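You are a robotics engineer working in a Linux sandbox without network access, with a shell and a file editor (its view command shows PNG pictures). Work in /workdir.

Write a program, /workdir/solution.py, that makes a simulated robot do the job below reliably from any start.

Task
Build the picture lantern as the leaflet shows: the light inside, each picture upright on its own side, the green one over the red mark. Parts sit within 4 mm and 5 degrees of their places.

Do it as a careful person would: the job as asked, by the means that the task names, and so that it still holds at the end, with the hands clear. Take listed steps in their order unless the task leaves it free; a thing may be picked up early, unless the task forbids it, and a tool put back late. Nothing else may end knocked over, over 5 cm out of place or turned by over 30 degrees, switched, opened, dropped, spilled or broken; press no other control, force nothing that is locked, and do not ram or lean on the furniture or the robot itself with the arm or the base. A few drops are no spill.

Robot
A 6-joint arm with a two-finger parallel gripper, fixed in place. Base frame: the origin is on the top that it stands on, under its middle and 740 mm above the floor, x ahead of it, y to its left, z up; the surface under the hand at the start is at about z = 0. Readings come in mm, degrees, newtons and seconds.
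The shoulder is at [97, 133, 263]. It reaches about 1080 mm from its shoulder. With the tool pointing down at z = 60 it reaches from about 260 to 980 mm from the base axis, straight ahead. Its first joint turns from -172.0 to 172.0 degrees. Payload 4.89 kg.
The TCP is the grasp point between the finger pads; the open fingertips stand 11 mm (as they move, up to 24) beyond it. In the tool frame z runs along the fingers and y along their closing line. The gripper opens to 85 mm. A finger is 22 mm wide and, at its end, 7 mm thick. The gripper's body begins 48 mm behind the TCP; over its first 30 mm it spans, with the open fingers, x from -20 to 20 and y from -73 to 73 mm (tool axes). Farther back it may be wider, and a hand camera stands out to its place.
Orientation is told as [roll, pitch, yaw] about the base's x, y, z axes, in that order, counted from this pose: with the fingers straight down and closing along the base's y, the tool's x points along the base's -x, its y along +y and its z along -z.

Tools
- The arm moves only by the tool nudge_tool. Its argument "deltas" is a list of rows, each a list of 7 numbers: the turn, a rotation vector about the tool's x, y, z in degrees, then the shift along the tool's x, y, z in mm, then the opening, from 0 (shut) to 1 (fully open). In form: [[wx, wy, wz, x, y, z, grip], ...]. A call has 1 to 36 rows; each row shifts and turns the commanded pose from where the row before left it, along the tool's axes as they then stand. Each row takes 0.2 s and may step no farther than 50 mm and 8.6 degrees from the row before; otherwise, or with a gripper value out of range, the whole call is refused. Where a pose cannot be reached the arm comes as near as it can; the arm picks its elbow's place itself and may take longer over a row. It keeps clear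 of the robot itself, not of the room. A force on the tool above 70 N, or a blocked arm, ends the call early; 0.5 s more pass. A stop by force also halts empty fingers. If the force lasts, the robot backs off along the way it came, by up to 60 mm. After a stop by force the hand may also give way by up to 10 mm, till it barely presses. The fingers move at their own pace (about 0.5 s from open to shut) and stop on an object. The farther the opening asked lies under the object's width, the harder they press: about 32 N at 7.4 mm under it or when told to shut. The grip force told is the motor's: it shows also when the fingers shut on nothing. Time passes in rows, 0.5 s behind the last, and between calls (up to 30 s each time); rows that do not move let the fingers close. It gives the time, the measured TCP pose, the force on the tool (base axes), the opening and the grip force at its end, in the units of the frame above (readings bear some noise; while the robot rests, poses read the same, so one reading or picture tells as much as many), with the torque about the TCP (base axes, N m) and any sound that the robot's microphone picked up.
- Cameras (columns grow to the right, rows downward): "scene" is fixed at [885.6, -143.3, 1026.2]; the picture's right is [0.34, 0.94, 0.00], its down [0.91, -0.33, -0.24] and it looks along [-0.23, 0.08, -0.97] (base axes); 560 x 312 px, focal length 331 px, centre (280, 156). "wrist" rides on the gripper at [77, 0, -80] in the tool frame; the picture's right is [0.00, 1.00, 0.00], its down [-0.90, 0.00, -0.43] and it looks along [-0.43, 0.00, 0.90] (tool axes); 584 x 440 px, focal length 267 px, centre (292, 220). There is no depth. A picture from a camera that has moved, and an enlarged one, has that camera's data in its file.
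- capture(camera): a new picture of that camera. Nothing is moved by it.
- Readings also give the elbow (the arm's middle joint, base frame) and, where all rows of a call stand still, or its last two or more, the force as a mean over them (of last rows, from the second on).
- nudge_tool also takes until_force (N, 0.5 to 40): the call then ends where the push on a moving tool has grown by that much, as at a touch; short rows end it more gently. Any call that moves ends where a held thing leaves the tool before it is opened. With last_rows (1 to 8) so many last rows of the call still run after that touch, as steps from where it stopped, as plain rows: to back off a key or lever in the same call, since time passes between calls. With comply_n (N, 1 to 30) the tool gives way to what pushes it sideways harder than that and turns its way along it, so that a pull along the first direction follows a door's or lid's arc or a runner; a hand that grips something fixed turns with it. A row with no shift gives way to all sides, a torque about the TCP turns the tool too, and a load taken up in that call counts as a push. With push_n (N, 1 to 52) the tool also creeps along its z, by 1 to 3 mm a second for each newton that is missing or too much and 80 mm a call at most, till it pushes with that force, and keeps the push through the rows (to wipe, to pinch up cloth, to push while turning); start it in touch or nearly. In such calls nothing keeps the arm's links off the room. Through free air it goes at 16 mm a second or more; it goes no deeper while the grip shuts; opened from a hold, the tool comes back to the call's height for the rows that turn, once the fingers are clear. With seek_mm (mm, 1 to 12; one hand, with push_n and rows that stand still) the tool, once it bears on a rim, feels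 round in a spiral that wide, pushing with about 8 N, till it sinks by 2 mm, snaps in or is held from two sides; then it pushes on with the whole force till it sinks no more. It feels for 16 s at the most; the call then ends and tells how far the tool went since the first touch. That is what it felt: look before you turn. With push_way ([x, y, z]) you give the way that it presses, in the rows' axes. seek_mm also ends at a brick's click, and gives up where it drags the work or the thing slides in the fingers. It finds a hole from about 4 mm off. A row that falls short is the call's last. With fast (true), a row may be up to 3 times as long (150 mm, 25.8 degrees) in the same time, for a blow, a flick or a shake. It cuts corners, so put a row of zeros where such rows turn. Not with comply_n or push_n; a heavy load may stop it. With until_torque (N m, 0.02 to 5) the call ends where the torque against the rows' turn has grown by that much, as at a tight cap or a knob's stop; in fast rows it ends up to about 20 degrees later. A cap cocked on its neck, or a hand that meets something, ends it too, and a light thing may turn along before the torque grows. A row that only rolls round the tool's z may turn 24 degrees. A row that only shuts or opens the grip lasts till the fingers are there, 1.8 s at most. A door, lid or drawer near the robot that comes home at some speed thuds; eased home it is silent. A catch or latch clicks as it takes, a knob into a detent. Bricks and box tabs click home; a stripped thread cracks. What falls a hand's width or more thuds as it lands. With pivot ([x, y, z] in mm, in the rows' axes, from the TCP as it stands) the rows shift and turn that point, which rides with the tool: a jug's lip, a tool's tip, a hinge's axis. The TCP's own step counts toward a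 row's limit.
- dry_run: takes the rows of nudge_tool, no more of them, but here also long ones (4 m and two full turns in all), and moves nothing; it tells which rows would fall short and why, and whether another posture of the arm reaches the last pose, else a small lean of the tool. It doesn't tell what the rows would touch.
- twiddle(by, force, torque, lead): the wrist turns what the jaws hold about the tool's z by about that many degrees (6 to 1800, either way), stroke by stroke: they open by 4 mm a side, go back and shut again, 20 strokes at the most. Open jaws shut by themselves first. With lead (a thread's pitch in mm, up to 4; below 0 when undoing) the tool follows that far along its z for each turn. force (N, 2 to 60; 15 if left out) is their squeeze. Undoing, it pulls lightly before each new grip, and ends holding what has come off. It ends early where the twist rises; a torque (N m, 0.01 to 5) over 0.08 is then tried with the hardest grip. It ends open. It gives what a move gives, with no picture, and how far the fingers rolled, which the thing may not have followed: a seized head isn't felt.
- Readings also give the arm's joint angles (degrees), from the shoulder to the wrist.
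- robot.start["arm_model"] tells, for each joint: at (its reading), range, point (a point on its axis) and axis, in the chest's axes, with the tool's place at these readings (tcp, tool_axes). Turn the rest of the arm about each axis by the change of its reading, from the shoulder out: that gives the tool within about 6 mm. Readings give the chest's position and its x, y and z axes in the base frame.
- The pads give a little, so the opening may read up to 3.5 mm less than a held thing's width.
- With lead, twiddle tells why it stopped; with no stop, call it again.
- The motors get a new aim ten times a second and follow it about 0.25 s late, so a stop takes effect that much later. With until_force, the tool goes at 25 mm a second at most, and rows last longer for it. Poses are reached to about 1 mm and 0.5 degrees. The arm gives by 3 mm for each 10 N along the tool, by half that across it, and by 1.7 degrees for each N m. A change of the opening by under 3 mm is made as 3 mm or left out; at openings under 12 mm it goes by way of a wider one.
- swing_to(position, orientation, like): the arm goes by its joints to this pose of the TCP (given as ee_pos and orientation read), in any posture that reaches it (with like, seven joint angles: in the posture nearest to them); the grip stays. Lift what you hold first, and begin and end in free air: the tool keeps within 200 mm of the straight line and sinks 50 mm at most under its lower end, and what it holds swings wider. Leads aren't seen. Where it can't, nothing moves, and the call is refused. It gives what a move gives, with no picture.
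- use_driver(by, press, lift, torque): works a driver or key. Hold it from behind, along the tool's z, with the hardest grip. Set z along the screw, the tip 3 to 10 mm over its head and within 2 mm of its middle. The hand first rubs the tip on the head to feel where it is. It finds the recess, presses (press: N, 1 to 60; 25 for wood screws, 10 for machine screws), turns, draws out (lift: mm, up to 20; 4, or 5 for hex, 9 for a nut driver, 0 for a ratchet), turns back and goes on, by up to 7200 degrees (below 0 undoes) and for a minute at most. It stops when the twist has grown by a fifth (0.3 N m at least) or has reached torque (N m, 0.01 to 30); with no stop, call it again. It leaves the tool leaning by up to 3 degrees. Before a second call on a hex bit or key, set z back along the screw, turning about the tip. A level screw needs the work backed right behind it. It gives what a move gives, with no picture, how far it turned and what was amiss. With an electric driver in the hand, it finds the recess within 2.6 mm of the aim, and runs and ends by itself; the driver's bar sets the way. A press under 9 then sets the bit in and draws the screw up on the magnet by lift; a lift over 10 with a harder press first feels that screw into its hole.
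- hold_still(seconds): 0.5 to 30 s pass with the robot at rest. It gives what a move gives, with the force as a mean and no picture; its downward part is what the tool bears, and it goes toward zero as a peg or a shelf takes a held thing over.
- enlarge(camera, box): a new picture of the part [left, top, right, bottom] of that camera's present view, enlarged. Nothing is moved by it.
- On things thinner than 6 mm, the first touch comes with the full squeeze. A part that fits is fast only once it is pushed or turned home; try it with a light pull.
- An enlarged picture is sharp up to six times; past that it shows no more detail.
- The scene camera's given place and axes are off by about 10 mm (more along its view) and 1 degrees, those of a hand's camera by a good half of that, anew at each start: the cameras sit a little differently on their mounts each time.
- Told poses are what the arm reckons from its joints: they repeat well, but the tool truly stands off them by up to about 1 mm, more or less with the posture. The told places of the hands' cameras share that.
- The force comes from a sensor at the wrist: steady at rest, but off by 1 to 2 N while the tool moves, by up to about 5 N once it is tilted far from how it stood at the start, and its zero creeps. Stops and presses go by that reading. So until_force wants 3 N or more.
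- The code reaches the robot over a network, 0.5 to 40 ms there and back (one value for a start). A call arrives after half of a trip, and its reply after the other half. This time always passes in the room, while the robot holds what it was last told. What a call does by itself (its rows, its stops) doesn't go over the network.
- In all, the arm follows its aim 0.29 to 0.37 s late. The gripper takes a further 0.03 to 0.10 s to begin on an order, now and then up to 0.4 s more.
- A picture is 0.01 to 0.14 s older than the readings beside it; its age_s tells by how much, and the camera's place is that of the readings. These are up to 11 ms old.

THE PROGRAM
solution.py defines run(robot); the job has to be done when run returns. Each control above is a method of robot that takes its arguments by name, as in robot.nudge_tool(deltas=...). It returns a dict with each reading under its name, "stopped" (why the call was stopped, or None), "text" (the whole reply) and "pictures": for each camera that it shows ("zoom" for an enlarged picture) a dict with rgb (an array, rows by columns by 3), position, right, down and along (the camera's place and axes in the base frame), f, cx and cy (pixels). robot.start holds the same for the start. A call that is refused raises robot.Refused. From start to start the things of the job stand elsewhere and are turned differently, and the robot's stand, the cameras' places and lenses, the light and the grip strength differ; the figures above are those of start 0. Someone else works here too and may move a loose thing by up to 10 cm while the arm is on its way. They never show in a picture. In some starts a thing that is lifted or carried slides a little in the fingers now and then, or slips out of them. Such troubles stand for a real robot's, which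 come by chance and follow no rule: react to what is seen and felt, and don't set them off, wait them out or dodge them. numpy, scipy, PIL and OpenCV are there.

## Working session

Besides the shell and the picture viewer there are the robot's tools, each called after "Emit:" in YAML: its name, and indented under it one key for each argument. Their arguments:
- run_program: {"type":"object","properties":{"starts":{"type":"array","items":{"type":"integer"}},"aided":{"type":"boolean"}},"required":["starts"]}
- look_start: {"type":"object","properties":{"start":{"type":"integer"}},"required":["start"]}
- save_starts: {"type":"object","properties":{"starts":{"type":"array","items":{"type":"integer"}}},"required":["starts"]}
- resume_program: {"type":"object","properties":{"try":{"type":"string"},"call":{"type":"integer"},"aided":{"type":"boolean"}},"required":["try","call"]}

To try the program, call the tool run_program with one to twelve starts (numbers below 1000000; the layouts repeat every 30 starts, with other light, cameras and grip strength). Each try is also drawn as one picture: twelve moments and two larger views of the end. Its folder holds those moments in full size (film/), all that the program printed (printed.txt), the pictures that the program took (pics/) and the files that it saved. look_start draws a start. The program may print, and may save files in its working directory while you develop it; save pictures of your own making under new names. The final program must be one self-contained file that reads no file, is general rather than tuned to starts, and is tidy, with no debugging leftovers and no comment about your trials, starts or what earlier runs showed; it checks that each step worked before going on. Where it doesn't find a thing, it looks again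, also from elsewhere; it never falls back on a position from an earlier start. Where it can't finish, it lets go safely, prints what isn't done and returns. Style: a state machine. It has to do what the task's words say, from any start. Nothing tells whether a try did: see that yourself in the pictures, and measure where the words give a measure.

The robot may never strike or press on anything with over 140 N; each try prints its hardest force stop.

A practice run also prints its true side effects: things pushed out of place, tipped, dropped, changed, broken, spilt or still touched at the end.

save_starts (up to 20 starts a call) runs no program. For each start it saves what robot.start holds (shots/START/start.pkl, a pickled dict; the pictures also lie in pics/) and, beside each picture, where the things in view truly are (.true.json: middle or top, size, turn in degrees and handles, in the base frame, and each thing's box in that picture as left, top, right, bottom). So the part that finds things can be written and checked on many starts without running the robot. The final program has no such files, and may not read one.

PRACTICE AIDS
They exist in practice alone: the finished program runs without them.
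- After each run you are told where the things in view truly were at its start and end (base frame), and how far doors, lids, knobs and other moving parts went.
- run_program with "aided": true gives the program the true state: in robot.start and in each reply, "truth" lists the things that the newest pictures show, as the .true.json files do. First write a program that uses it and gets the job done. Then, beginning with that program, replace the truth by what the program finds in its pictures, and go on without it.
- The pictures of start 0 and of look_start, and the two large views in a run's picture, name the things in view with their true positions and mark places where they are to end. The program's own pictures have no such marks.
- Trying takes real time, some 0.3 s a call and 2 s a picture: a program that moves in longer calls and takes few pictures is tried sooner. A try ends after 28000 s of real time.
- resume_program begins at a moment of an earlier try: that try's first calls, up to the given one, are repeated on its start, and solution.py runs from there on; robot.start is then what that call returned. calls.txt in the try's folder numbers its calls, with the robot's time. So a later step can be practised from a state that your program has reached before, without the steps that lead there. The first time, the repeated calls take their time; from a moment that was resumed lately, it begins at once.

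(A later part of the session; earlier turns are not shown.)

```bash
cd /workdir && sed -n 1,420p src/f_task.py
```

```text
# ----------------------------------------------------------- state machine

class State(Enum):
    FIND_LEAFLET = auto()
    MOVE_LEAFLET = auto()
    FIND_BASE = auto()
    CALIBRATE = auto()
    SURVEY = auto()
    CHOOSE = auto()
    SEARCH = auto()
    APPROACH = auto()
    GRASP = auto()
    CARRY = auto()
    SEAT = auto()
    CHECK = auto()
    LAY_DOWN = auto()
    RECOVER = auto()
    RETURN_LEAFLET = auto()
    GIVE_UP = auto()
    DONE = auto()


OVER_LEAFLET = 430.0
SHOULDER_SWEEP = 250.0
ON_TABLE = (20, 20, 0, 0, 0, 10)
SEAT_AIMS = [0 * X, 0 * X, 1.5 * X, -1.5 * X, 1.5 * Y, -1.5 * Y, 3 * X, -3 * X]


class Builder:
    """Each state is a method that does its step, checks it and names the next state."""

    def __init__(self, robot):
        self.robot = robot
        self.arm = Arm(robot)
        self.eye = Eye(robot, self.arm)
        self.scene = Scene()
        self.plan = Planner(self.arm, self.scene)
        self.leaflet_shift = np.zeros(3)
        self.part = None  # the one being worked on
        self.grip = None  # the Grasp chosen for it
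        self.taken = None  # its pose in the hand when the fingers shut
        self.goal = None  # the tool's pose to take it or to seat it
        self.stop = 0.0  # how far over its seat it is let go
        self.failed = []  # grasps that did not get hold of it
        self.bare_spots = []
        self.visits, self.troubles = Counter(), Counter()

    def run(self):
        state = State.FIND_LEAFLET
        while state is not State.DONE:
            self.visits[state, self.part] += 1
            try:
                if self.visits[state, self.part] > 30:
                    raise Trouble('there is no headway')
                state = getattr(self, state.name.lower())()
            except (Trouble, self.robot.Refused) as trouble:
                state = self.after_trouble(state, trouble)
        self.report()

    def after_trouble(self, state, trouble):
        print('%s%s: %s' % (state.name, ' (%s)' % self.part.name if self.part else '', trouble))
        self.troubles[state, self.part] += 1
        if self.troubles[state, self.part] >= (len(SEAT_AIMS) if self.part else 4):
            return State.DONE if state in (State.GIVE_UP, State.RETURN_LEAFLET) else State.GIVE_UP
        return State.RECOVER if self.part and state is not State.GIVE_UP else state

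    def report(self):
        missing = [part.name for part in self.scene.parts if part.bearer is not self.scene.base]
        if length(self.leaflet_shift) > 25:
            missing.append('leaflet back in its place')
        print('Not done: %s.' % ', '.join(missing) if missing else 'The lantern is built.')

    # ---- the leaflet, which may stand where the shoulder has to swing

    def find_leaflet(self):
        self.arm.rise(OVER_LEAFLET)
        for view in self.first_views():
            for match in spot(view, LEAFLET, 500 * X, 600, 20, (30, 30, 20, 2, 2, 10))[:1]:
                if self.face_leaflet(upright(match.frame)):
                    return State.MOVE_LEAFLET
        raise Trouble('the leaflet was not found')

    def first_views(self):
        yield View(self.robot.capture(camera='scene')['pictures']['scene'])
        for turn in (120, 40, -40, -120):
            self.arm.move(hand_pose(self.arm.place, self.arm.swing(self.arm.aim) + turn))
            yield self.eye.look()

    def face_leaflet(self, frame):
        """Looks at the leaflet from its front and notes its pose; tells whether it was there."""
        self.arm.travel(hand_pose(carry(frame, (90, -90, OVER_LEAFLET)), yaw_of(frame) + 90, 5), OVER_LEAFLET)
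        spread = (20, 20, self.eye.doubt, 1, 1, 10)
        for match in spot(self.eye.look(), LEAFLET, place_of(frame), 140, 10, spread, yaw_of(frame) + span(30, 4)):
            self.scene.leaflet.put(upright(match.frame))
            return True
        return False

    def slide_leaflet(self, by):
        """Takes the leaflet by its top edge and draws it over the table."""
        arm, leaflet = self.arm, self.scene.leaflet
        board = leaflet.frame @ BOARD
        up = board[:3, 1]
        grip = hand_pose(carry(board, (100, 156, -1.5)), yaw_of(leaflet.frame), roll=-30)
        arm.asked_opening = 60
        arm.move(shifted(grip, Z * 110), shifted(grip, up * 50))
        start = arm.place
        try:
            if arm.feel(-50 * up, 8, speed=25):
                raise Trouble('the fingers struck the leaflet')
            arm.set_opening(0)
            if not 1 < arm.opening < 8:
                raise Trouble('the leaflet is not between the fingers')
            arm.move(shifted(arm.aim, Z), shifted(arm.aim, Z + by), shifted(arm.aim, by), speed=60)
        finally:
            moved = at_height(arm.place - start + 50 * up, 0) * (arm.asked_opening == 0)
            self.leaflet_shift += moved
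            leaflet.put(shifted(leaflet.frame, moved))
            arm.set_opening(60)
            arm.move(shifted(arm.aim, up * 60), shifted(arm.aim, up * 60 + Z * 110))
            arm.asked_opening = FULL_OPENING

    def move_leaflet(self):
        frame = self.scene.leaflet.frame
        upper_part = carry(frame @ BOARD, grid(np.linspace(-210, 210, 15), (70, 110, 150), (0,))) - self.arm.shoulder
        away = heading(yaw_of(frame) + 15)
        for distance in range(0, 200, 10):
            if np.linalg.norm((upper_part + distance * away)[:, :2], axis=1).min() > SHOULDER_SWEEP:
                break
        if distance <= (20 if self.leaflet_shift.any() else 0):
            return State.FIND_BASE
        self.slide_leaflet((distance + 10) * away)
        return State.MOVE_LEAFLET if self.face_leaflet(self.scene.leaflet.frame) else State.FIND_LEAFLET

    def return_leaflet(self):
        self.part = None
        if length(self.leaflet_shift) <= 10:
            return State.DONE
        if not self.face_leaflet(self.scene.leaflet.frame):
            raise Trouble('the leaflet was not found')
        self.slide_leaflet(-self.leaflet_shift)
        return State.RETURN_LEAFLET

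    # ---- finding things

    def lookouts(self):
        """Goes to one high viewpoint after another in front of the leaflet, and gives the view from each."""
        leaflet = self.scene.leaflet
        desk = shifted(leaflet.frame, -self.leaflet_shift)
        for along, ahead, turn in ((0, 300, -90), (60, 380, 90), (-200, 330, -90), (250, 280, -90)):
            target = carry(desk, (along, -ahead, 0))
            for distance in (620, 520):
                tool = self.eye.viewpoint(target, yaw_of(desk) + turn, distance, pitch=-4 if turn < 0 else 15)
                if self.arm.reaches(*self.arm.route(tool, OVER_LEAFLET)):
                    self.arm.travel(tool, OVER_LEAFLET)
                    yield target, self.eye.look().behind([leaflet.solid])
                    break

    def find_base(self):
        for target, view in self.lookouts():
            for match in spot(view, BASE, target, 500, 10, ON_TABLE):
                frame = marked_side(view, match.frame)
                if frame is not None:
                    self.scene.base.put(frame)
                    return State.CALIBRATE
        raise Trouble('the base was not found')

    def calibrate(self):
        """Finds how the wrist camera truly sits, from views of the base."""
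        base, views, frames = self.scene.base, [], []
        first = nearest(yaw_of(base.frame), self.arm.swing(hand_pose(place_of(base.frame), 0)) - 90, 90)
        for turn, aside, height in ((90, 90, 280), (0, 0, 180), (90, -55, 180), (180, 0, 180)):
            over = pose(place_of(base.frame), first + turn)
            self.arm.travel(hand_pose(carry(over, (35, aside, height)), first + turn), self.plan.HOVER)
            views.append(self.eye.look(base.solid, 25))
            matches = spot(views[-1], BASE, place_of(over), 40, 5, (20, 20, 10, 1, 1, 10),
                           yaw_of(base.frame) + span(8, 4), count=2)
            if not matches:
                return State.FIND_BASE
            frames.append(matches[0].frame)
        mount, match = calibrate(views, BASE, frames)
        frame = marked_side(views[1], match.frame)
        if frame is None or not match.holds():
            return State.FIND_BASE
        self.eye.mount, self.eye.doubt = mount, 1.0
        base.put(frame)
        return State.SURVEY

    def survey(self):
        scene = self.scene
        for target, view in self.lookouts():
            if scene.tray.local is None:
                self.find_tray(view, target)
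            for part in (scene.roof, scene.light):
                if part.local is None:
                    part.put(self.find_standing(part, view, target, 700))
            if all(part.local is not None for part in scene.parts):
                return State.CHOOSE
        raise Trouble('not all parts were found')

    def find_tray(self, view, around):
        """Finds the tray that bears the posts, and which picture stands in which of its slots."""
        scene = self.scene
        frames = [match.frame @ pose(yaw=turn) for match in spot(view, TRAY, around, 600, 10, ON_TABLE, count=4)
                  for turn in (0, 180)]
        for frame in [frame for frame in frames if bears_posts(view, frame)][:1]:
            view = self.eye.look(carry(frame, block(130, 100, 0, 100)), 10)
            frame = fit([(view, TRAY)], frame, ON_TABLE, 5).frame
            slots = slots_by_colour(view, frame)
            if slots:
                scene.tray.put(frame)
                for part, place in zip(scene.posts + scene.pictures, POST_HOLDERS + slots):
                    part.put(frame @ place, scene.tray)

    def find_standing(self, part, view, around, reach):
        """The pose of the light or the roof where it stands on the table or on a tray, or None."""
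        light = part.kind is LIGHTS
        matches = spot(self.scene.hiding(view, part), part.showing(np.eye(4)), at_height(around, 2), reach,
                       6 if light else 10, (20, 20, 2, 0, 0, 0 if light else 10), count=10)
        return next((match.frame for match in matches if match.holds(0.8, 0.6)), None)

    def track(self, thing, view):
        """Notes where the base or the tray now stands; tells whether it was found."""
        scene = self.scene
        posts = scene.posts if thing is scene.base and self.part.kind in (PICTURES, ROOFS) else []

        def refit(frame, error, support):
            before = thing.frame
            thing.put(frame)
            sights = [(scene.hiding(view, thing, scene.base), thing.shape)]
            sights += [(scene.hiding(view, post), replace(POST.above(20), offset=place_of(post.seat)))
                       for post in posts]
            match = fit(sights, frame, (5, 5, 0, 0, 0, 2), error)
            thing.put(match.frame if match.holds(support, 0.15) else before)
            return match.holds(support, 0.15)

        if refit(thing.frame, 4, 0.55):
            return True
        view = self.eye.look()
        found = view.search(thing.shape, place_of(thing.frame), 130, 6, yaw_of(thing.frame) + span(40, 4))
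        return any(refit(frame, 10, 0.7) for _, frame in found)

    def search(self):
        """Looks for a part that is not where it was: over the whole table, then from three sides, then closely."""
        part, scene = self.part, self.scene
        self.arm.asked_opening = FULL_OPENING
        self.forget()
        target, view = next(self.lookouts(), (None, None))
        if view is None:
            raise Trouble('the table can not be overlooked')
        for thing in (scene.base, scene.tray):
            before = thing.frame
            if self.track(thing, view) and length(place_of(thing.frame) - place_of(before)) < 5:
                thing.put(before)
        self.bare_spots = bare_spots(scene.hiding(view), place_of(scene.base.frame))
        frame = None if part.shape.lies else self.find_standing(part, view, target, 700)
        misses = self.troubles[State.SEARCH, part]
        if frame is None or misses % 2:
            areas = [(part.lost_at, 250, 30), (place_of(scene.base.frame), 100, 130),
                     (place_of(part.origin), 250, 30), (target, 300, 30)]
            around, reach, rise = areas[misses % len(areas)]
            frame = self.locate(at_height(around, 0), reach, rise).frame
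        foot = max(0, carry(frame, part.shape.bulk)[:, 2].min() - 15)
        match = self.locate(at_height(carry(frame, part.shape.middle), foot), 30, 30, frame)
        if not match.holds(0.45 if part.kind is POSTS else 0.55, 0.3):
            raise Trouble('it was not found')
        if scene.sits(part, match.frame):
            part.put(scene.base.frame @ part.seat, scene.base)
            return State.CHOOSE
        part.put(max((match.frame @ twin for twin in part.shape.twins), key=lambda frame: frame[2, 2]))
        return State.APPROACH

    def forget(self):
        """Gives up the part's pose, and notes where to look for it."""
        part = self.part
        if part.local is not None:
            if part.bearer is not self.arm:
                part.origin = part.frame
            back = place_of(part.origin) - place_of(part.frame)
            part.lost_at = place_of(part.frame) + back * 50 / max(length(back[:2]), 100)
            part.put(None)

    def views_of(self, target, reach):
        """Views from three sides of what lies within reach of the target."""
        arm, views = self.arm, []
        for turn in (-110, 0, 110)[::1 if arm.angles(arm.aim)[0] < arm.swing(arm.aim) else -1]:
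            for distance in 260 + reach + np.array([0, 100, 200]):
                tool = self.eye.viewpoint(target, arm.swing(hand_pose(target, 0)) + turn, distance, slant=17)
                route = self.plan.route(arm.drawn_in(tool))
                if self.plan.passable(*route):
                    arm.move(*route)
                    views.append(self.scene.hiding(self.eye.look(target, reach + 65), self.scene.base))
                    break
        if len(views) < 2:
            raise Trouble('the camera does not get there')
        return views

    def locate(self, around, reach, rise, *guesses):
        """The best Match for the lost part within reach of a point and up to rise above it, however it lies."""
        part, views = self.part, self.views_of(around, reach)
        middle, spread = pose(part.shape.middle), np.array([4, 4, 4, 4, 4, 30 if part.kind is POSTS else 4])

        def refined(guess):
            match = fit([(view, part.showing(guess)) for view in views], guess, spread, 5, pivot=guess @ middle)
            score = standing_out(views, part.shape, match.frame[None])[0]
            return replace(match, merit=match.merit + score, support=match.support * (score > 0.25))

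        guesses += (part.origin, self.scene.base.frame @ part.seat, *hunt(views, part.shape, around, reach, rise))
        match = best(map(refined, guesses))
        for jolts in np.random.default_rng(0).normal(size=(3, 12, 6)) * spread * 0.6:
            match = best([match, *map(refined, match.frame @ middle @ screws(jolts) @ inverse(middle))])
        return match

    # ---- one part after another

    def setbacks(self, part):
        return sum(self.troubles[state, part] for state in (State.SEARCH, State.APPROACH, State.GRASP))

    def choose(self):
        """Turns to the next part. One that can't be got at waits until the others of its kind are out of the way."""
        left = [part for part in self.scene.parts if part.bearer is not self.scene.base]
        if not left:
            return State.RETURN_LEAFLET
        part = min((part for part in left if part.kind is left[0].kind), key=lambda part: self.setbacks(part) // 4)
        if part is not self.part:
            self.part, self.failed = part, []
        known = part.bearer is self.scene.tray or (part.local is not None and not self.setbacks(part))
        return State.APPROACH if known else State.SEARCH

    def approach(self):
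        """Brings the open hand right over the part, looking again after each move."""
        part, arm = self.part, self.arm
        self.grip = self.plan.grasp(part, self.failed)
        if self.grip is None:
            raise Trouble('there is no way to take it')
        arm.asked_opening = self.grip.opening
        arm.move(*self.plan.route(self.plan.hover(part.frame @ self.grip.local)))
        up = way_out(arm.aim)
        for _ in range(3):
            if not self.sight():
                return State.SEARCH
            self.goal = part.frame @ self.grip.local
            way = arm.place - place_of(self.goal)
            if length(np.cross(way, up)) > 8 or length(unscrew(inverse(arm.pose) @ self.goal)[3:]) > 6:
                return State.APPROACH
            if way @ up < 100:
                return State.GRASP
            if arm.steer(shifted(self.goal, up * 60), 8, speed=50):
                self.failed.append(self.grip)
                raise Trouble('the hand met something on its way down')
        raise Trouble('the hand did not get over it')

    def sight(self):
        """Measures the part from above; tells whether it was found."""
        part, scene = self.part, self.scene
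        if part.bearer is scene.tray:
            before = part.frame
            view = self.eye.look(np.vstack([part.solid, scene.tray.solid]), 10)
            if not self.track(scene.tray, view):
                return False
            if length(place_of(part.frame) - place_of(before)) > 10:
                return True
            sights = [(scene.hiding(view, part, scene.base), part.showing(part.frame))]
            match = best(fit(sights, part.frame @ pose(roll=lean), (1.5, 1.5, 0.3, 1, 0.5, 1), 2)
                         for lean in (span(5, 1.7) if part.kind is PICTURES else (0,)))
        else:
            sights = [(scene.hiding(self.eye.look(part.solid, 25), part, scene.base), part.showing(part.frame))]
            spread = (3, 3, 1, 0.5, 0.5, 2) if part.shape.lies else (5, 5, 3, 0, 0, 3 * (part.kind is ROOFS))
            match = best(fit(sights, part.frame, spread, error, pivot=pose(carry(part.frame, part.shape.middle)))
                         for error in (2, 7))
        if match.holds(0.5 if part.kind is POSTS else 0.62, 0.2):
            part.put(match.frame, part.bearer)
            return True
        return False

    def grasp(self):
        part, arm, grip = self.part, self.arm, self.grip
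        up = way_out(self.goal)
        self.failed.append(grip)
        arm.move(shifted(self.goal, up * (up @ (arm.place - place_of(self.goal)))), speed=50)
        if arm.steer(shifted(self.goal, up * 12), 6, speed=25):
            raise Trouble('the fingers met something')
        if grip.grounded:
            self.feel_for_ground(up)
        elif arm.steer(self.goal, 6):
            raise Trouble('the fingers met something')
        arm.set_opening(0)
        if not self.holding():
            raise Trouble('it is not between the fingers')
        self.failed.pop()
        part.origin = part.frame
        part.put(part.frame, arm)
        part.local = self.taken = self.centred(part.local)
        arm.shift(Z * 25, speed=40)
        return State.CARRY

    def feel_for_ground(self, up):
        """Takes the fingertips down to what the part lies on, and back by as much as they advance in shutting."""
        arm, grip = self.arm, self.grip
        arm.steer(shifted(self.goal, -5 * up), 4, speed=6)
        if (arm.place - place_of(self.goal)) @ up > 3:
            raise Trouble('the fingers met something')
        arm.shift(-arm.aim[:3, 2] * (fingertip_reach(grip.width) - fingertip_reach(grip.opening)), speed=20)

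    def centred(self, local):
        """The part's pose in the hand once the fingers have centred it and, if it has flat sides, squared it."""
        if self.part.shape.lies:
            face = local[:3, np.abs(local[1, :3]).argmax()]
            local = screw(np.r_[0, 0, 0, np.degrees(np.cross(face * np.sign(face[1]), Y))]) @ local
        return shifted(local, -Y * carry(local, Z * self.grip.local[2, 3])[1])

    def holding(self):
        return self.arm.asked_opening == 0 and max(1, self.grip.width - 4) < self.arm.opening < self.grip.width + 4

    def carry(self):
        """Takes the part to the base, and measures both."""
        part, arm, base = self.part, self.arm, self.scene.base
        choice = self.plan.seat(part, self.grip)
        if choice is None:
```

```bash
cd /workdir && sed -n 421,900p src/f_task.py; cat dev/hooks.py dev/force.py dev/build.sh
```

```text
            return State.LAY_DOWN
        seat, self.stop = choice
        tool = base.frame @ seat @ inverse(part.local)
        over = hand_pose(place_of(tool), arm.angles(tool)[0])
        height = self.plan.clear_height(tool, over)
        slant = -4 if self.grip.makeshift else part.kind.slant
        over = self.eye.lined_up(lifted(over, height), carry(base.frame, Z * 26), slant)
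        arm.travel(arm.drawn_in(over), height, speed=150)
        before = base.frame
        if not self.track(base, self.eye.look(base.solid, 15)):
            raise Trouble('the base is not in sight')
        if length(place_of(base.frame) - place_of(before)) > 10:
            return State.CARRY
        self.measure_held()
        self.goal = base.frame @ seat @ inverse(part.local)
        return State.SEAT

    def measure_held(self):
        """Finds how the part hangs in the fingers, in which it may have slid."""
        part, arm = self.part, self.arm
        if not self.holding():
            raise Trouble('it has left the fingers')
        sights = [(self.eye.look(np.vstack([part.solid, part.solid - 25 * Z]), 6, self.grip.width > 10), part.shape)]
        swing = 0.5 if part.kind is LIGHTS else 1
        spread = (2, 1, 2, 1.5, 3, 1.5) if self.grip.makeshift else (1.5, 1, 2, 0.5, swing, 0.5)
        matches = [fit(sights, arm.pose @ self.taken @ pose(-slide * part.origin[2, :3]), spread, 3, pivot=arm.pose)
                   for slide in np.arange(0, 28, 4)]
        matches[0].merit += 0.04
        match = best(matches)
        if match.holds(0.6, 0.2):
            part.put(match.frame, arm)

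    def seat(self):
        """Feels the part down into its seat; after a miss it aims a little to one side."""
        part, arm = self.part, self.arm
        aside = unit(np.cross(self.goal[:3, 1], Z)), self.goal[:3, 1], Z
        goal = shifted(self.goal, SEAT_AIMS[self.troubles[State.SEAT, part] % len(SEAT_AIMS)] @ aside)
        seat, entry = self.scene.base.frame @ part.seat, part.kind.entry
        foot = place_of(inverse(self.goal) @ seat)
        arm.move(lifted(goal, arm.place[2]), speed=100)
        for height, speed in ((entry + 16, 50), (entry + 6, 20), (entry - 4, 10)):
            if arm.steer(shifted(goal, Z * height), 6, speed, foot):
                break
        else:
            arm.feel(-Z * (entry - 4 - (self.stop or -6)), 9, speed=15)
        short = (carry(arm.pose, foot) - carry(goal, foot))[2] - self.stop
        slid = length(place_of(part.local) - place_of(self.taken))
        if not self.holding() or short < -3.5 or (short > 3.5 and short + slid > part.kind.play):
            raise Trouble('it stopped %.0f mm over its seat' % short)
        part.put(seat)
        self.let_go()
        return State.CHECK

    def let_go(self):
        self.arm.set_opening(self.grip.opening)
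        self.arm.shift(way_out(self.arm.aim) * 35, speed=50)
        self.arm.rise(self.plan.clear_height())

    def check(self):
        """Looks whether the part sits in its place."""
        part, arm, base = self.part, self.arm, self.scene.base
        if self.grip.makeshift:
            arm.move(hand_pose(arm.place, arm.angles(arm.aim)[0]))
        view = self.eye.look(np.vstack([part.solid, base.solid]), 10)
        match = fit([(view, part.showing(part.frame))], part.frame, (2, 2, 2, 1, 1, 1), 3)
        if not (match.holds(0.5, 0.2) and self.scene.sits(part, match.frame)):
            print('CHECK (%s): it may not be in its place' % part.name)
            return State.SEARCH
        part.put(base.frame @ part.seat, base)
        return State.CHOOSE

    def lay_down(self):
        """Lays a part that can't be seated as it is held on the bare table, to take it anew."""
        self.set_down(*self.plan.resting_place(self.part, self.grip, self.bare_spots))
        return State.APPROACH

    def set_down(self, frame, goal):
        """Lowers the tool to the goal and lets go, which leaves the part at this pose."""
        part, arm = self.part, self.arm
        arm.move(*self.plan.route(lifted(goal, self.plan.clear_height(goal))), speed=150)
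        if not arm.steer(shifted(goal, Z * 15), 6, speed=50):
            arm.steer(shifted(goal, -Z * 5), 4, speed=8)
        if not self.holding() or arm.place[2] > goal[2, 3] + 20:
            raise Trouble('it did not get down')
        part.put(shifted(frame, at_height(arm.place - place_of(goal), 0)))
        self.let_go()

    def recover(self):
        """Gets the hand clear after a trouble, and goes on with what it holds or without."""
        part, arm = self.part, self.arm
        if part.bearer is arm and self.holding():
            arm.rise(self.plan.clear_height(), speed=50)
            return State.CARRY
        if part.bearer is arm:
            self.forget()
        if self.grip and arm.asked_opening == 0:
            arm.set_opening(self.grip.opening)
        arm.rise(self.plan.clear_height(), speed=50)
        return State.CHOOSE

    def give_up(self):
        """Puts back what the hand holds, and gets the hand clear."""
        part, arm = self.part, self.arm
        if part and part.bearer is arm and self.holding() and self.troubles[State.GIVE_UP, part] < 2:
            self.set_down(part.origin, part.origin @ inverse(part.local))
        arm.rise(self.plan.clear_height(), speed=50)
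        return State.RETURN_LEAFLET


def run(robot):
    Builder(robot).run()


# ================= development hooks (not part of the final file) =================
import pickle, zlib, time as _time
_LOG=dict(views=[],fits=[],calls=[]); _NOW=dict(state='',part='',b=None,truth=None); _OUT=open('trace.txt','w')
np.set_printoptions(precision=1,suppress=True,linewidth=200)
def _say(*a): print(*a,file=_OUT,flush=True)
_View_init=View.__init__
def _vi(self,picture,mount=np.eye(4)):
    _View_init(self,picture,mount); self.id=len(_LOG['views']); b=_NOW['b']
    _LOG['views'].append(dict(pic=picture,mount=mount,state=_NOW['state'],part=_NOW['part'],truth=_NOW['truth'],
        tool=b.arm.pose if b else None,opening=b.arm.opening if b else None,doubt=b.eye.doubt if b else None,
        world={t.name:(t.frame,getattr(t.bearer,'name','hand' if t.bearer else None)) for t in (b.scene.known() if b else []) if t.local is not None}))
View.__init__=_vi
_fit=fit
def _forced(r): return ['post %d'%r.integers(1,5)]+['%s picture'%c for c in r.permutation(list(SIDES))[:2]]+[['light'],['roof'],['roof']][r.integers(3)]
def _name(shape): return next((n for n,v in globals().items() if isinstance(v,Shape) and v.bulk is shape.bulk),'?')
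_QUIET=[0]; _ALL=[]; _DROP=[]; _RNG=None; _FORCE=0; _RESUME=None; _UNTIL=True
def _line(m):
    f=m.info; piv=f['pivot'] if f['pivot'] is not None else f['guess']
    _say('    fit v%d %s seen %.2f sup %.2f mer %.2f d'%(f['view'],f['shape'],m.seen,m.support,m.merit),unscrew(inverse(piv)@m.frame@inverse(f['guess'])@piv),'at',place_of(m.frame),'yaw %.1f tilt %.1f'%(yaw_of(m.frame),tilt_of(m.frame)))
    _LOG['fits'].append(f)
def fit(sights,guess,spread,error,pivot=None):
    m=_fit(sights,guess,spread,error,pivot); view,shape=sights[0]
    m.info=dict(view=view.id,shape=_name(shape),guess=guess,spread=spread,error=error,low=shape.corners[:,2].min(),pivot=pivot,frame=m.frame,seen=m.seen,support=m.support,
        free=zlib.compress(np.packbits(view.free).tobytes()),
        sights=[(v.id,zlib.compress(np.packbits(v.free).tobytes()),dict(vars(sh))) for v,sh in sights])
    _ALL.append(m.info); del _ALL[:-200]
    if not _QUIET[0] and pivot is None: _line(m)
    return m
_best=best
def best(matches):
    _QUIET[0]+=1; ms=list(matches); _QUIET[0]-=1
    m=_best(ms)
    if not hasattr(m,'info'): m.info=next(x for x in _ALL[::-1] if x['frame'] is m.frame)
    if not _QUIET[0] and hasattr(m,'info'): _line(m); _say('      merits',' '.join('%.2f'%x.merit for x in ms[:16]))
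    return m
class _Spy:
    def __init__(s,r): s.r=r; s.start=r.start; s.Refused=r.Refused; s.n=0
    def __getattr__(s,name):
        f=getattr(s.r,name)
        def g(**k):
            b=_NOW['b']; forced=False
            if name=='nudge_tool' and _NOW['state']=='CARRY' and len(k['deltas'])>12 and b.part.name in _DROP and not b.grip.makeshift:
                _DROP.remove(b.part.name); n=min(int(_RNG.integers(7,17)),len(k['deltas'])-3); forced=True
                rows=[list(x) for x in k['deltas'][:n+3]]
                for x in rows[n-3:]: x[6]=max(12.5,b.grip.width+4)/85
                k=dict(deltas=rows)
            r=f(**k); s.n+=1
            if forced: r=dict(r,stopped='forced drop'); b.arm.asked_opening=b.grip.opening
            if 'truth' in r and name in('capture','enlarge'): _NOW['truth']=r['truth']
            if name=='nudge_tool':
                extra=[l for l in r['text'].split('\n') if any(w in l for w in ('heard','leant','reach','left the','slid','slip'))]
                _say('  #%d'%s.n,len(k['deltas']),'rows',k.get('until_force',''),np.array(r['ee_pos']),np.array(r['orientation']),'F',np.array(r['force']),'op',r['opening'],'t %.0f'%r['clock'],(r['stopped'] or '')[:150],' | '.join(extra)[:200])
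            if name=='dry_run' and 'every row' not in r['text']: _say('  dry:',r['text'][:200].replace('\n',' '))
            return r
        return g
def _wrap(st):
    f=getattr(Builder,st.name.lower())
    def g(self):
        _NOW['state']=st.name; _NOW['part']=self.part.name if self.part else ''
        _say(st.name,_NOW['part'],'call',self.robot.n)
        if st.name in ('SEARCH','RECOVER','APPROACH','CARRY','LAY_DOWN'): _LOG.setdefault('snaps',{}).setdefault(self.robot.n,(st.name,_snap(self)))
        try:
            r=f(self)
        except Exception as e:
            _say('  !!',repr(e)); raise
        if st.name=='CALIBRATE': _say('  mount',unscrew(self.eye.mount))
        if st.name=='CARRY' and self.part.bearer is self.arm: _say('  in hand',place_of(self.part.local),'tilt %.1f'%(180-tilt_of(self.part.local)))
        if st.name=='APPROACH' and self.grip and self.grip.makeshift: _say('  grip',place_of(self.grip.local),'slant in part %.0f'%slant_of(self.grip.local),'slant %.0f twist %.0f'%(slant_of(self.arm.aim),self.arm.twist(self.arm.aim)))
        if st.name=='SEARCH' and self.part.local is not None: _say('  found',carry(self.part.frame,self.part.shape.middle),'axis',self.part.frame[:3,2].round(2).tolist(),'spots',len(self.bare_spots),'truth',[t['centre'] for t in _NOW['truth'] or [] if length(t['centre']-carry(self.part.frame,self.part.shape.middle))<25])
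        return r
    setattr(Builder,st.name.lower(),g)
for _st in State:
    if hasattr(Builder,_st.name.lower()): _wrap(_st)
def _snap(b):
    w={t.name:(t.local,getattr(t.bearer,'name','hand' if t.bearer else None),getattr(t,'origin',None),getattr(t,'lost_at',None)) for t in [b.scene.leaflet,b.scene.base,b.scene.tray]+b.scene.parts}
    return dict(world=w,mount=b.eye.mount,seat=b.eye.seat,shift=b.leaflet_shift.copy(),part=b.part.name,grip=b.grip and b.grip in b.part.kind.grasps and vars(b.grip),taken=b.taken,spots=b.bare_spots,asked=b.arm.asked_opening,start={k:b.robot.start[k] for k in('arm_model','chest position')})
def _restore(b,s):
    ts={t.name:t for t in [b.scene.leaflet,b.scene.base,b.scene.tray]+b.scene.parts}; ts['hand']=b.arm
    for n,(l,br,o,*la) in s['world'].items(): ts[n].local,ts[n].bearer,ts[n].origin,ts[n].lost_at=l,ts.get(br),o,la[0] if la else s['lost_at']
    b.eye.mount,b.eye.seat,b.eye.doubt,b.leaflet_shift,b.part=s['mount'],s['seat'],1.0,s['shift'],ts[s['part']]
    b.grip=min(b.part.kind.grasps,key=lambda g:np.abs(g.local-s['grip']['local']).sum()) if s['grip'] else None
    b.taken,b.bare_spots,b.arm.asked_opening=s['taken'],s['spots'],s['asked']
def run(robot):
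    global _RNG
    _RNG=np.random.default_rng(_FORCE+int(abs(sum(robot.start['ee_pos']))*10)+int(robot.start.get('pictures',{}).get('wrist',dict(rgb=np.zeros(1)))['rgb'].sum()))
    if _FORCE: _DROP.extend(_forced(_RNG))
    if _RESUME:
        import base64
        call,(state,snap)=pickle.loads(base64.b64decode(_RESUME)); spy=_Spy(robot); spy.n=call
        spy.start=dict(robot.start,**snap['start']); spy.start['pictures']=robot.capture(camera='wrist')['pictures']; spy.n+=1; spy.start['stopped']=None
        b=Builder(spy); _restore(b,snap); _NOW['b']=b; first=[State[state]]
        b.find_leaflet=lambda: first[0]
        if _UNTIL:
            ch=b.choose
            b.choose=lambda: State.DONE if b.part.bearer is b.scene.base else ch()
    else:
        b=Builder(_Spy(robot)); _NOW['b']=b
    if _FORCE:
        at=b.after_trouble
        b.after_trouble=lambda st,tr: (at(st,tr),State.GIVE_UP)[1] if b.troubles[st,b.part]>=5 and st in (State.SEARCH,State.APPROACH,State.LAY_DOWN) else at(st,tr)
    t=_time.time()
    try: b.run()
    finally:
        for v in _LOG['views']:
            v['pic']=dict(v['pic']); v['pic']['rgb']=cv2.imencode('.png',v['pic']['rgb'])[1]
        pickle.dump(_LOG,open('log.pkl','wb'))
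        print('calls',b.robot.n,'pictures',len(_LOG['views']),'real s',round(_time.time()-t))
_FORCE=2
#!/bin/sh
cd /workdir
if [ "$1" = final ]; then cat src/*.py > solution.py; else cat src/*.py dev/hooks.py $1 > solution.py; fi
python3 -m py_compile solution.py && wc -l solution.py
```

```bash
cd /workdir && ls runs | tail -20; ls runs/019* | head -30; cat dev/summ.py; cat dev/fv2.py; cat dev/rv.py; cat dev/harness.py; cat dev/t19.py; cat dev/t21.py; cat dev/t16.py
```

```text
018_start62
018_start63
018_start64
018_start65
018_start66
018_start67
018_start68
018_start69
018_start70
018_start71
019_start72
019_start73
019_start74
019_start75
019_start76
019_start77
019_start78
019_start79
019_start80
019_start81
runs/019_start72:
calls.txt
film
film.png
log.pkl
pics
printed.txt
solution.py
trace.txt

runs/019_start73:
calls.txt
film
film.png
log.pkl
pics
printed.txt
solution.py
trace.txt

runs/019_start74:
calls.txt
film
film.png
log.pkl
pics
printed.txt
solution.py
trace.txt

# summ.py RUNPREFIX : compact story of each recovery
import sys,glob,re
for d in sorted(glob.glob('/workdir/runs/%s*'%sys.argv[1])):
    out=[];on=False
    for l in open(d+'/trace.txt'):
        m=re.match(r'([A-Z_]+) (.*) call (\d+)',l)
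        if m:
            st,part,call=m.groups()
            if st=='SEARCH' and not on: on=True; out.append('\n   %s#%s'%(part,call))
            if on and st not in('RECOVER','CHOOSE'): out.append({'SEARCH':'S','APPROACH':'A','GRASP':'G','CARRY':'C','SEAT':'T','CHECK':'K','LAY_DOWN':'L'}.get(st,st))
            if on and st=='CHOOSE' and out[-1]=='K': on=False
            if st in('GIVE_UP',): on=False
        elif on and l.startswith('  !!'): out.append('!')
        elif on and l.startswith('  found'): out.append(re.sub(r' +',' ',l.split('spots')[0][8:]).replace('axis ','').strip())
    print(d[-7:],re.sub(r'(A ){4,}','A… ',re.sub(r'(C ! ){3,}','C!… ',' '.join(out))))
# fv2.py cols w h run:view[:k] ... : logged fits with all their sights
exec(open('/workdir/dev/fv.py').read())
def sights_of(L,f):
    out=[]
    for vid,free,sh in f['sights']:
        v=vw(L,vid); v.free=np.unpackbits(np.frombuffer(zlib.decompress(free),np.uint8))[:v.free.size].reshape(v.free.shape)
        out.append((v,Shape(**{k:x for k,x in sh.items() if k in Shape.__dataclass_fields__})))
    return out
def drawall(ss,fr,sc=2):
    im=draw(ss[0][0],[],sc)
    scale=max(v.scale_at(fr@pose(sh.corners.mean(0))) for v,sh in ss); slack=max(1.5,0.6*scale)
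    for v,sh in ss:
        if v.rgb is not ss[0][0].rgb and not np.array_equal(v.rgb,ss[0][0].rgb): continue
        pts,_=v.outline(sh,fr); px=v.project(carry(fr,pts))
        for p in px[v.pick(v.free,px)>0]: cv2.circle(im,tuple(int(x) for x in (p+.5)*sc),2,(0,0,255),-1)
        e=v.trace(sh,fr,1.6*slack)
        for p,m in zip(v.project(carry(fr,e.points)),e.misses(fr)): cv2.circle(im,tuple(int(x) for x in (p+.5)*sc),2,(0,255,0) if abs(m)<slack else (0,255,255),-1)
    return im
_C={}
def RL(r):
    if r not in _C: _C[r]=runlog(r)
    return _C[r]
if sys.argv[0].endswith('fv2.py'):
    cols,w,h=map(int,sys.argv[1:4]); ims=[]
    for a in sys.argv[4:]:
        a=a.split(':'); L=RL(a[0]); i=int(a[1]); fs=[f for f in L['fits'] if f['view']==i]
        if fs and not (len(a)>2 and a[2]=='n'):
            f=fs[int(a[2]) if len(a)>2 else 0]; im=drawall(sights_of(L,f),f['frame']); txt=' %s %.2f'%(f['shape'],f['support'])
        else: im=draw(vw(L,i),[],2,False); txt=''
        im=fitto(im,w,h); cv2.putText(im,'%s %d %s %s'%(a[0][9:],i,L['views'][i]['state'],L['views'][i]['part'])+txt,(3,12),0,0.45,(255,255,0),1); ims.append(im)
    save(ims,cols)
exec(open('/workdir/dev/load.py').read())
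def runlog(name):
    L=pickle.load(open(glob.glob('/workdir/runs/%s*/log.pkl'%name if 'start' not in name else '/workdir/runs/%s/log.pkl'%name)[0],'rb'))
    for v in L['views']: v['pic']['rgb']=cv2.imdecode(v['pic']['rgb'],1)
    return L
def vw(L,i):
    e=L['views'][i]; v=View(e['pic'],e['mount'])
    return v.behind([carry(e['tool'],s) for s in hand_solids(e['opening'],e['doubt'])]) if e['tool'] is not None and e['pic']['rgb'].shape[0]==440 else v
if __name__=='__main__' and sys.argv[0].endswith('rv.py'):
    L=runlog(sys.argv[1]); sc=float(sys.argv[2]); cols=int(sys.argv[3]); ids=[]
    for a in sys.argv[4:]:
        ids+=list(range(int(a.split('-')[0]),int(a.split('-')[1])+1)) if '-' in a else [int(a)]
    ims=[]
    for i in ids:
        if i>=len(L['views']): break
        v=vw(L,i); fs=[(globals()[f['shape']],f['frame']) for f in L['fits'] if f['view']==i and f['shape']!='?']
        im=draw(v,fs,2,False); im=cv2.resize(im,None,fx=sc/2,fy=sc/2,interpolation=cv2.INTER_AREA)
        cv2.putText(im,'%d %s %s'%(i,L['views'][i]['state'],L['views'][i]['part']),(3,12),0,0.45,(255,255,0),1); ims.append(im)
    save(ims,cols)
exec(open('/workdir/dev/fv2.py').read().replace("sys.argv[0].endswith('fv2.py')","False"))
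class Fake:
    class Refused(Exception): pass
    def __init__(s,start): s.start=start
    def dry_run(s,deltas): return dict(text='every row is in reach')
def builder(run,call):
    L=RL(run); st,s=L['snaps'][call]; s0=pickle.load(open('/workdir/shots/0/start.pkl','rb')); s0.update(s['start']); s0.setdefault('stopped',None)
    b=Builder(Fake(s0)); ts={t.name:t for t in [b.scene.leaflet,b.scene.base,b.scene.tray]+b.scene.parts}; ts['hand']=b.arm
    for n,(l,br,o,*_) in s['world'].items(): ts[n].local,ts[n].bearer,ts[n].origin=l,ts.get(br),o
    b.eye.mount,b.eye.seat,b.eye.doubt,b.part=s['mount'],s['seat'],1.0,ts[s['part']]; b.bare_spots=s['spots']; b.taken=s['taken']
    if s['grip']: b.grip=min(b.part.kind.grasps,key=lambda g:np.abs(g.local-s['grip']['local']).sum())
    for l in open('/workdir/runs/%s/trace.txt'%run):
        if l.startswith('  #') and int(l[3:].split()[0])<=call:
            a=[np.array(x.split(']')[0].split(),float) for x in l.split('[')[1:3]]; b.arm.pose=b.arm.aim=hand_pose(a[0],a[1][2],a[1][1],a[1][0])
    return b
exec(open('/workdir/dev/harness.py').read())
exec(open('/workdir/dev/t18.py').read().split('\n',1)[1].split("if sys.argv")[0])
def show(b):
    t=time.time(); P=b.plan; part=b.part; pk=sorted(P.picks(part,part.frame,part.kind.grasps),key=lambda x:x[0]); g=P.grasp(part,[])
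    print('   picks',len(pk),'grounded',sum(x[1].grounded for x in pk),'%.1fs'%(time.time()-t),end=' ')
    if g is None: print('NONE'); return
    tool=part.frame@g.local; seats=P.seats(part,g,inverse(g.local))
    print('grip',place_of(g.local),'in part %.0f'%slant_of(g.local),'grounded',g.grounded,'angles',b.arm.angles(tool),'room %.1f'%P.clearance(part,g,tool,way_out(tool),4*g.grounded),'stops',[round(s[2]) for s in seats],end=' ')
    if not seats:
        b.arm.pose=b.arm.aim=tool; part.put(part.frame,b.arm); t=time.time(); f,tl=P.resting_place(part,g,b.bare_spots); print('lay',place_of(tl),b.arm.angles(tl),'%.1fs'%(time.time()-t),end='')
    print()
if __name__=='__main__' and sys.argv[0].endswith('t19.py'):
  for r,c in (('018_start61',(762,195,14)),('018_start71',(791,227,14)),('018_start66',(769,111,27))):
    L,i0,name,vs=case(r,'post',4); b=builder(r,[k for k,v in L['snaps'].items() if v[1]['spots']][0]); b.views_of=lambda *a: vs
    m=b.locate(at_height(c,0)+(4,3,0),30,30); print(r,carry(m.frame,POST.middle)-c,m.support); b.part.put(m.frame); show(b)
  for r,part,k in (('018_start62','blue',1),('018_start63','blue',1),('018_start65','blue',1),('018_start67','blue',1),('018_start67','blue',2),('018_start70','green',1)):
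    L=RL(r); call=[k for k,v in L['snaps'].items() if v[0]=='APPROACH' and v[1]['part'].startswith(part) and v[1]['world'][v[1]['part']][1] is None][k-1]
    b=builder(r,call); print(r,call,carry(b.part.frame,PANEL.middle),b.part.frame[:3,2],b.part.frame[:3,1]); show(b)
exec(open('/workdir/dev/harness.py').read())
exec(open('/workdir/dev/t18.py').read().split('\n',1)[1].split("if sys.argv")[0])
rng=np.random.default_rng(1)
for r,k,c in (('018_start61',4,(762,195,14)),('018_start71',4,(791,227,14)),('018_start66',4,(769,111,27)),('018_start65',4,(592,187,10)),('018_start61',1,(762,195,14)),('018_start66',1,(769,111,27))):
    L,i0,name,vs=case(r,'post',k); b=builder(r,[k for k,v in L['snaps'].items() if v[1]['spots']][0]); b.views_of=lambda *a: vs
    for j in range(2 if k==4 else 1):
        t=time.time(); m=b.locate(at_height(c,0)+at_height(rng.normal(size=2)*5,0),30 if k==4 else 250,30); print(r,carry(m.frame,POST.middle)-c,'roll %.0f'%((np.degrees(np.arctan2(*m.frame[2,:2]))+10)%90-10),'sup %.2f mer %.2f %.0fs'%(m.support,m.merit,time.time()-t))
exec(open('/workdir/dev/fv2.py').read().replace("sys.argv[0].endswith('fv2.py')","False"))
# t16.py cols w h run:call:k ... : k-th view after the SEARCH at that call
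cols,w,h=map(int,sys.argv[1:4]); ims=[]
for a in sys.argv[4:]:
    r,part,k=a.split(':'); L=RL(r); i=next(i for i,v in enumerate(L['views']) if v['state']=='SEARCH' and v['part'].startswith(part))+int(k)
    fs=[f for f in L['fits'] if i in [s[0] for s in f['sights']]]
    if fs: f=fs[0]; im=drawall([s for s in sights_of(L,f) if np.array_equal(s[0].rgb,vw(L,i).rgb)],f['frame']); txt=' %.2f'%f['support']
    else: im=draw(vw(L,i),[],2,False); txt=''
    im=fitto(im,w,h); cv2.putText(im,'%s %d %s'%(r[9:],i,part)+txt,(3,12),0,0.45,(255,255,0),1); ims.append(im)
save(ims,cols)
```

```bash
cd /workdir && python3 dev/summ.py 019 | cut -c1-200 | head -230
```

```text
start72 
   light#32 S [687.5 63.1 12. ] [-0.0, 0.02, 1.0] A G C T K 
   post 4#140 S [700.9 252. 63.7] [0.0, 0.0, 1.0] A G C T K 
   yellow picture#234 S [750.7 221.5 31. ] [0.83, -0.1, 0.55] A G C!… GIVE_UP
start73 
   light#32 S [ 387.8 -153. 15.2] [-0.01, -0.0, 1.0] A G C ! S [ 410.6 -156.2 15. ] [-0.01, 0.0, 1.0] A G C T K 
   post 1#101 S [574.9 -34.8 25. ] [0.6, -0.8, 0.0] A ! S [642.8 -49.4 25.2] [0.8, 0.59, 0.0] A ! S ! S [642.8 -49.3 25.4] [0.8, 0.59, 0.0] A ! A G C T K 
   post 1#248 S [577.5 -40.6 31.5] [0.6, -0.8, 0.0] A S [577.6 -40.8 31.8] [0.6, -0.8, 0.0] A S [577.7 -40.8 31.9] [-0.6, 0.8, 0.0] A S [577.6 -40.7 31.9] [0.6, -0.8, 0.0] A S [577.5 -40.7 31.8] [0.6,
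start74 
   post 1#71 S [779.4 125.3 63.9] [-0.0, 0.0, 1.0] A G C T K 
   blue picture#186 S [825.3 299.4 55.5] [-0.36, 0.41, 0.84] A G C L ! C L ! C L ! C L ! C L ! C L ! GIVE_UP
start75 
   post 4#126 S [790.5 273.7 63.5] [-0.01, -0.0, 1.0] A G C T K
start76 
   post 2#81 S [581.9 -46.4 16.5] [0.86, -0.52, 0.01] A ! S [581.8 -46.4 16.5] [0.86, -0.52, 0.01] A ! S [584.1 -43. 24.6] [0.86, -0.52, 0.0] A ! S [581.8 -46.4 16.2] [0.86, -0.52, 0.01] A ! A G C T K
   post 2#207 S [582.1 -46.7 15.1] [0.86, -0.52, 0.01] A ! S [581.9 -46.7 15.9] [0.86, -0.52, 0.01] A ! GIVE_UP
start77 
   light#48 S [454.4 -38.2 10.9] [-0.0, 0.02, 1.0] A G C ! S [432.5 -45.6 15.5] [0.16, 0.11, 0.98] A G C T K 
   post 1#117 S [726.4 143.5 69.2] [0.34, 0.28, 0.9] A G C T K S ! S [561.8 -17.1 28.8] [0.87, -0.49, 0.0] A S [625.9 -0. 30.4] [0.48, 0.88, 0.01] A S [625.4 0.6 25.3] [0.48, 0.87, 0.0] A ! S [561.6 -
   post 1#369 S [558. -15.4 22.5] [0.88, -0.48, 0.0] A ! S [557.7 -15.1 23.5] [0.87, -0.49, 0.01] A ! S [557.9 -15.6 22.7] [0.87, -0.48, 0.01] A ! S [558. -15.4 23.2] [0.87, -0.48, 0.01] A ! GIVE_UP
start78 
start79 
   post 2#81 S [469.1 35.3 31. ] [0.53, -0.85, 0.01] A S [552.7 87.8 25. ] [0.53, -0.85, 0.0] A ! S [541.1 19.4 25.6] [-0.85, -0.53, 0.01] A ! S [468.8 35.4 31.9] [0.53, -0.85, 0.0] A S ! S [468.8 35.
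   post 2#412 S [476.3 37.7 31.5] [0.58, -0.81, 0.0] A S [476.1 37.5 31.7] [0.58, -0.81, 0.0] A S [476.2 37.7 31.4] [0.58, -0.81, 0.01] A S [476.4 37.9 31.4] [0.58, -0.81, 0.01] A S [476.4 37.9 31.4] 
start80 
   post 3#113 S ! S [585.4 -88.7 25.5] [-0.65, -0.76, 0.01] A ! S [585.2 -88.8 25.4] [-0.65, -0.76, 0.01] A ! S [585.2 -88.9 25.4] [-0.65, -0.76, 0.01] A ! A G C T K 
   post 3#218 S [518.5 -96.6 17.7] [0.77, -0.64, 0.01] A ! S [518.8 -96.2 19. ] [-0.76, 0.64, 0.0] A ! S [515.4 -92.8 18.6] [0.76, -0.64, 0.0] A ! GIVE_UP
start81 
   post 1#63 S [762.3 112. 63. ] [-0.0, -0.0, 1.0] A G C T K 
   blue picture#178 S [821. 200.2 46.5] [0.36, -0.11, 0.93] A G C T K 
   green picture#275 S [733.4 134. 24.3] [-0.76, 0.65, -0.0] A G C T K 
   roof#332 S [ 471.7 -181.7 39.4] [0.0, 0.0, 1.0] A G C T ! C T ! C T ! C T ! C T ! C T ! C T ! C ! C T ! GIVE_UP
```

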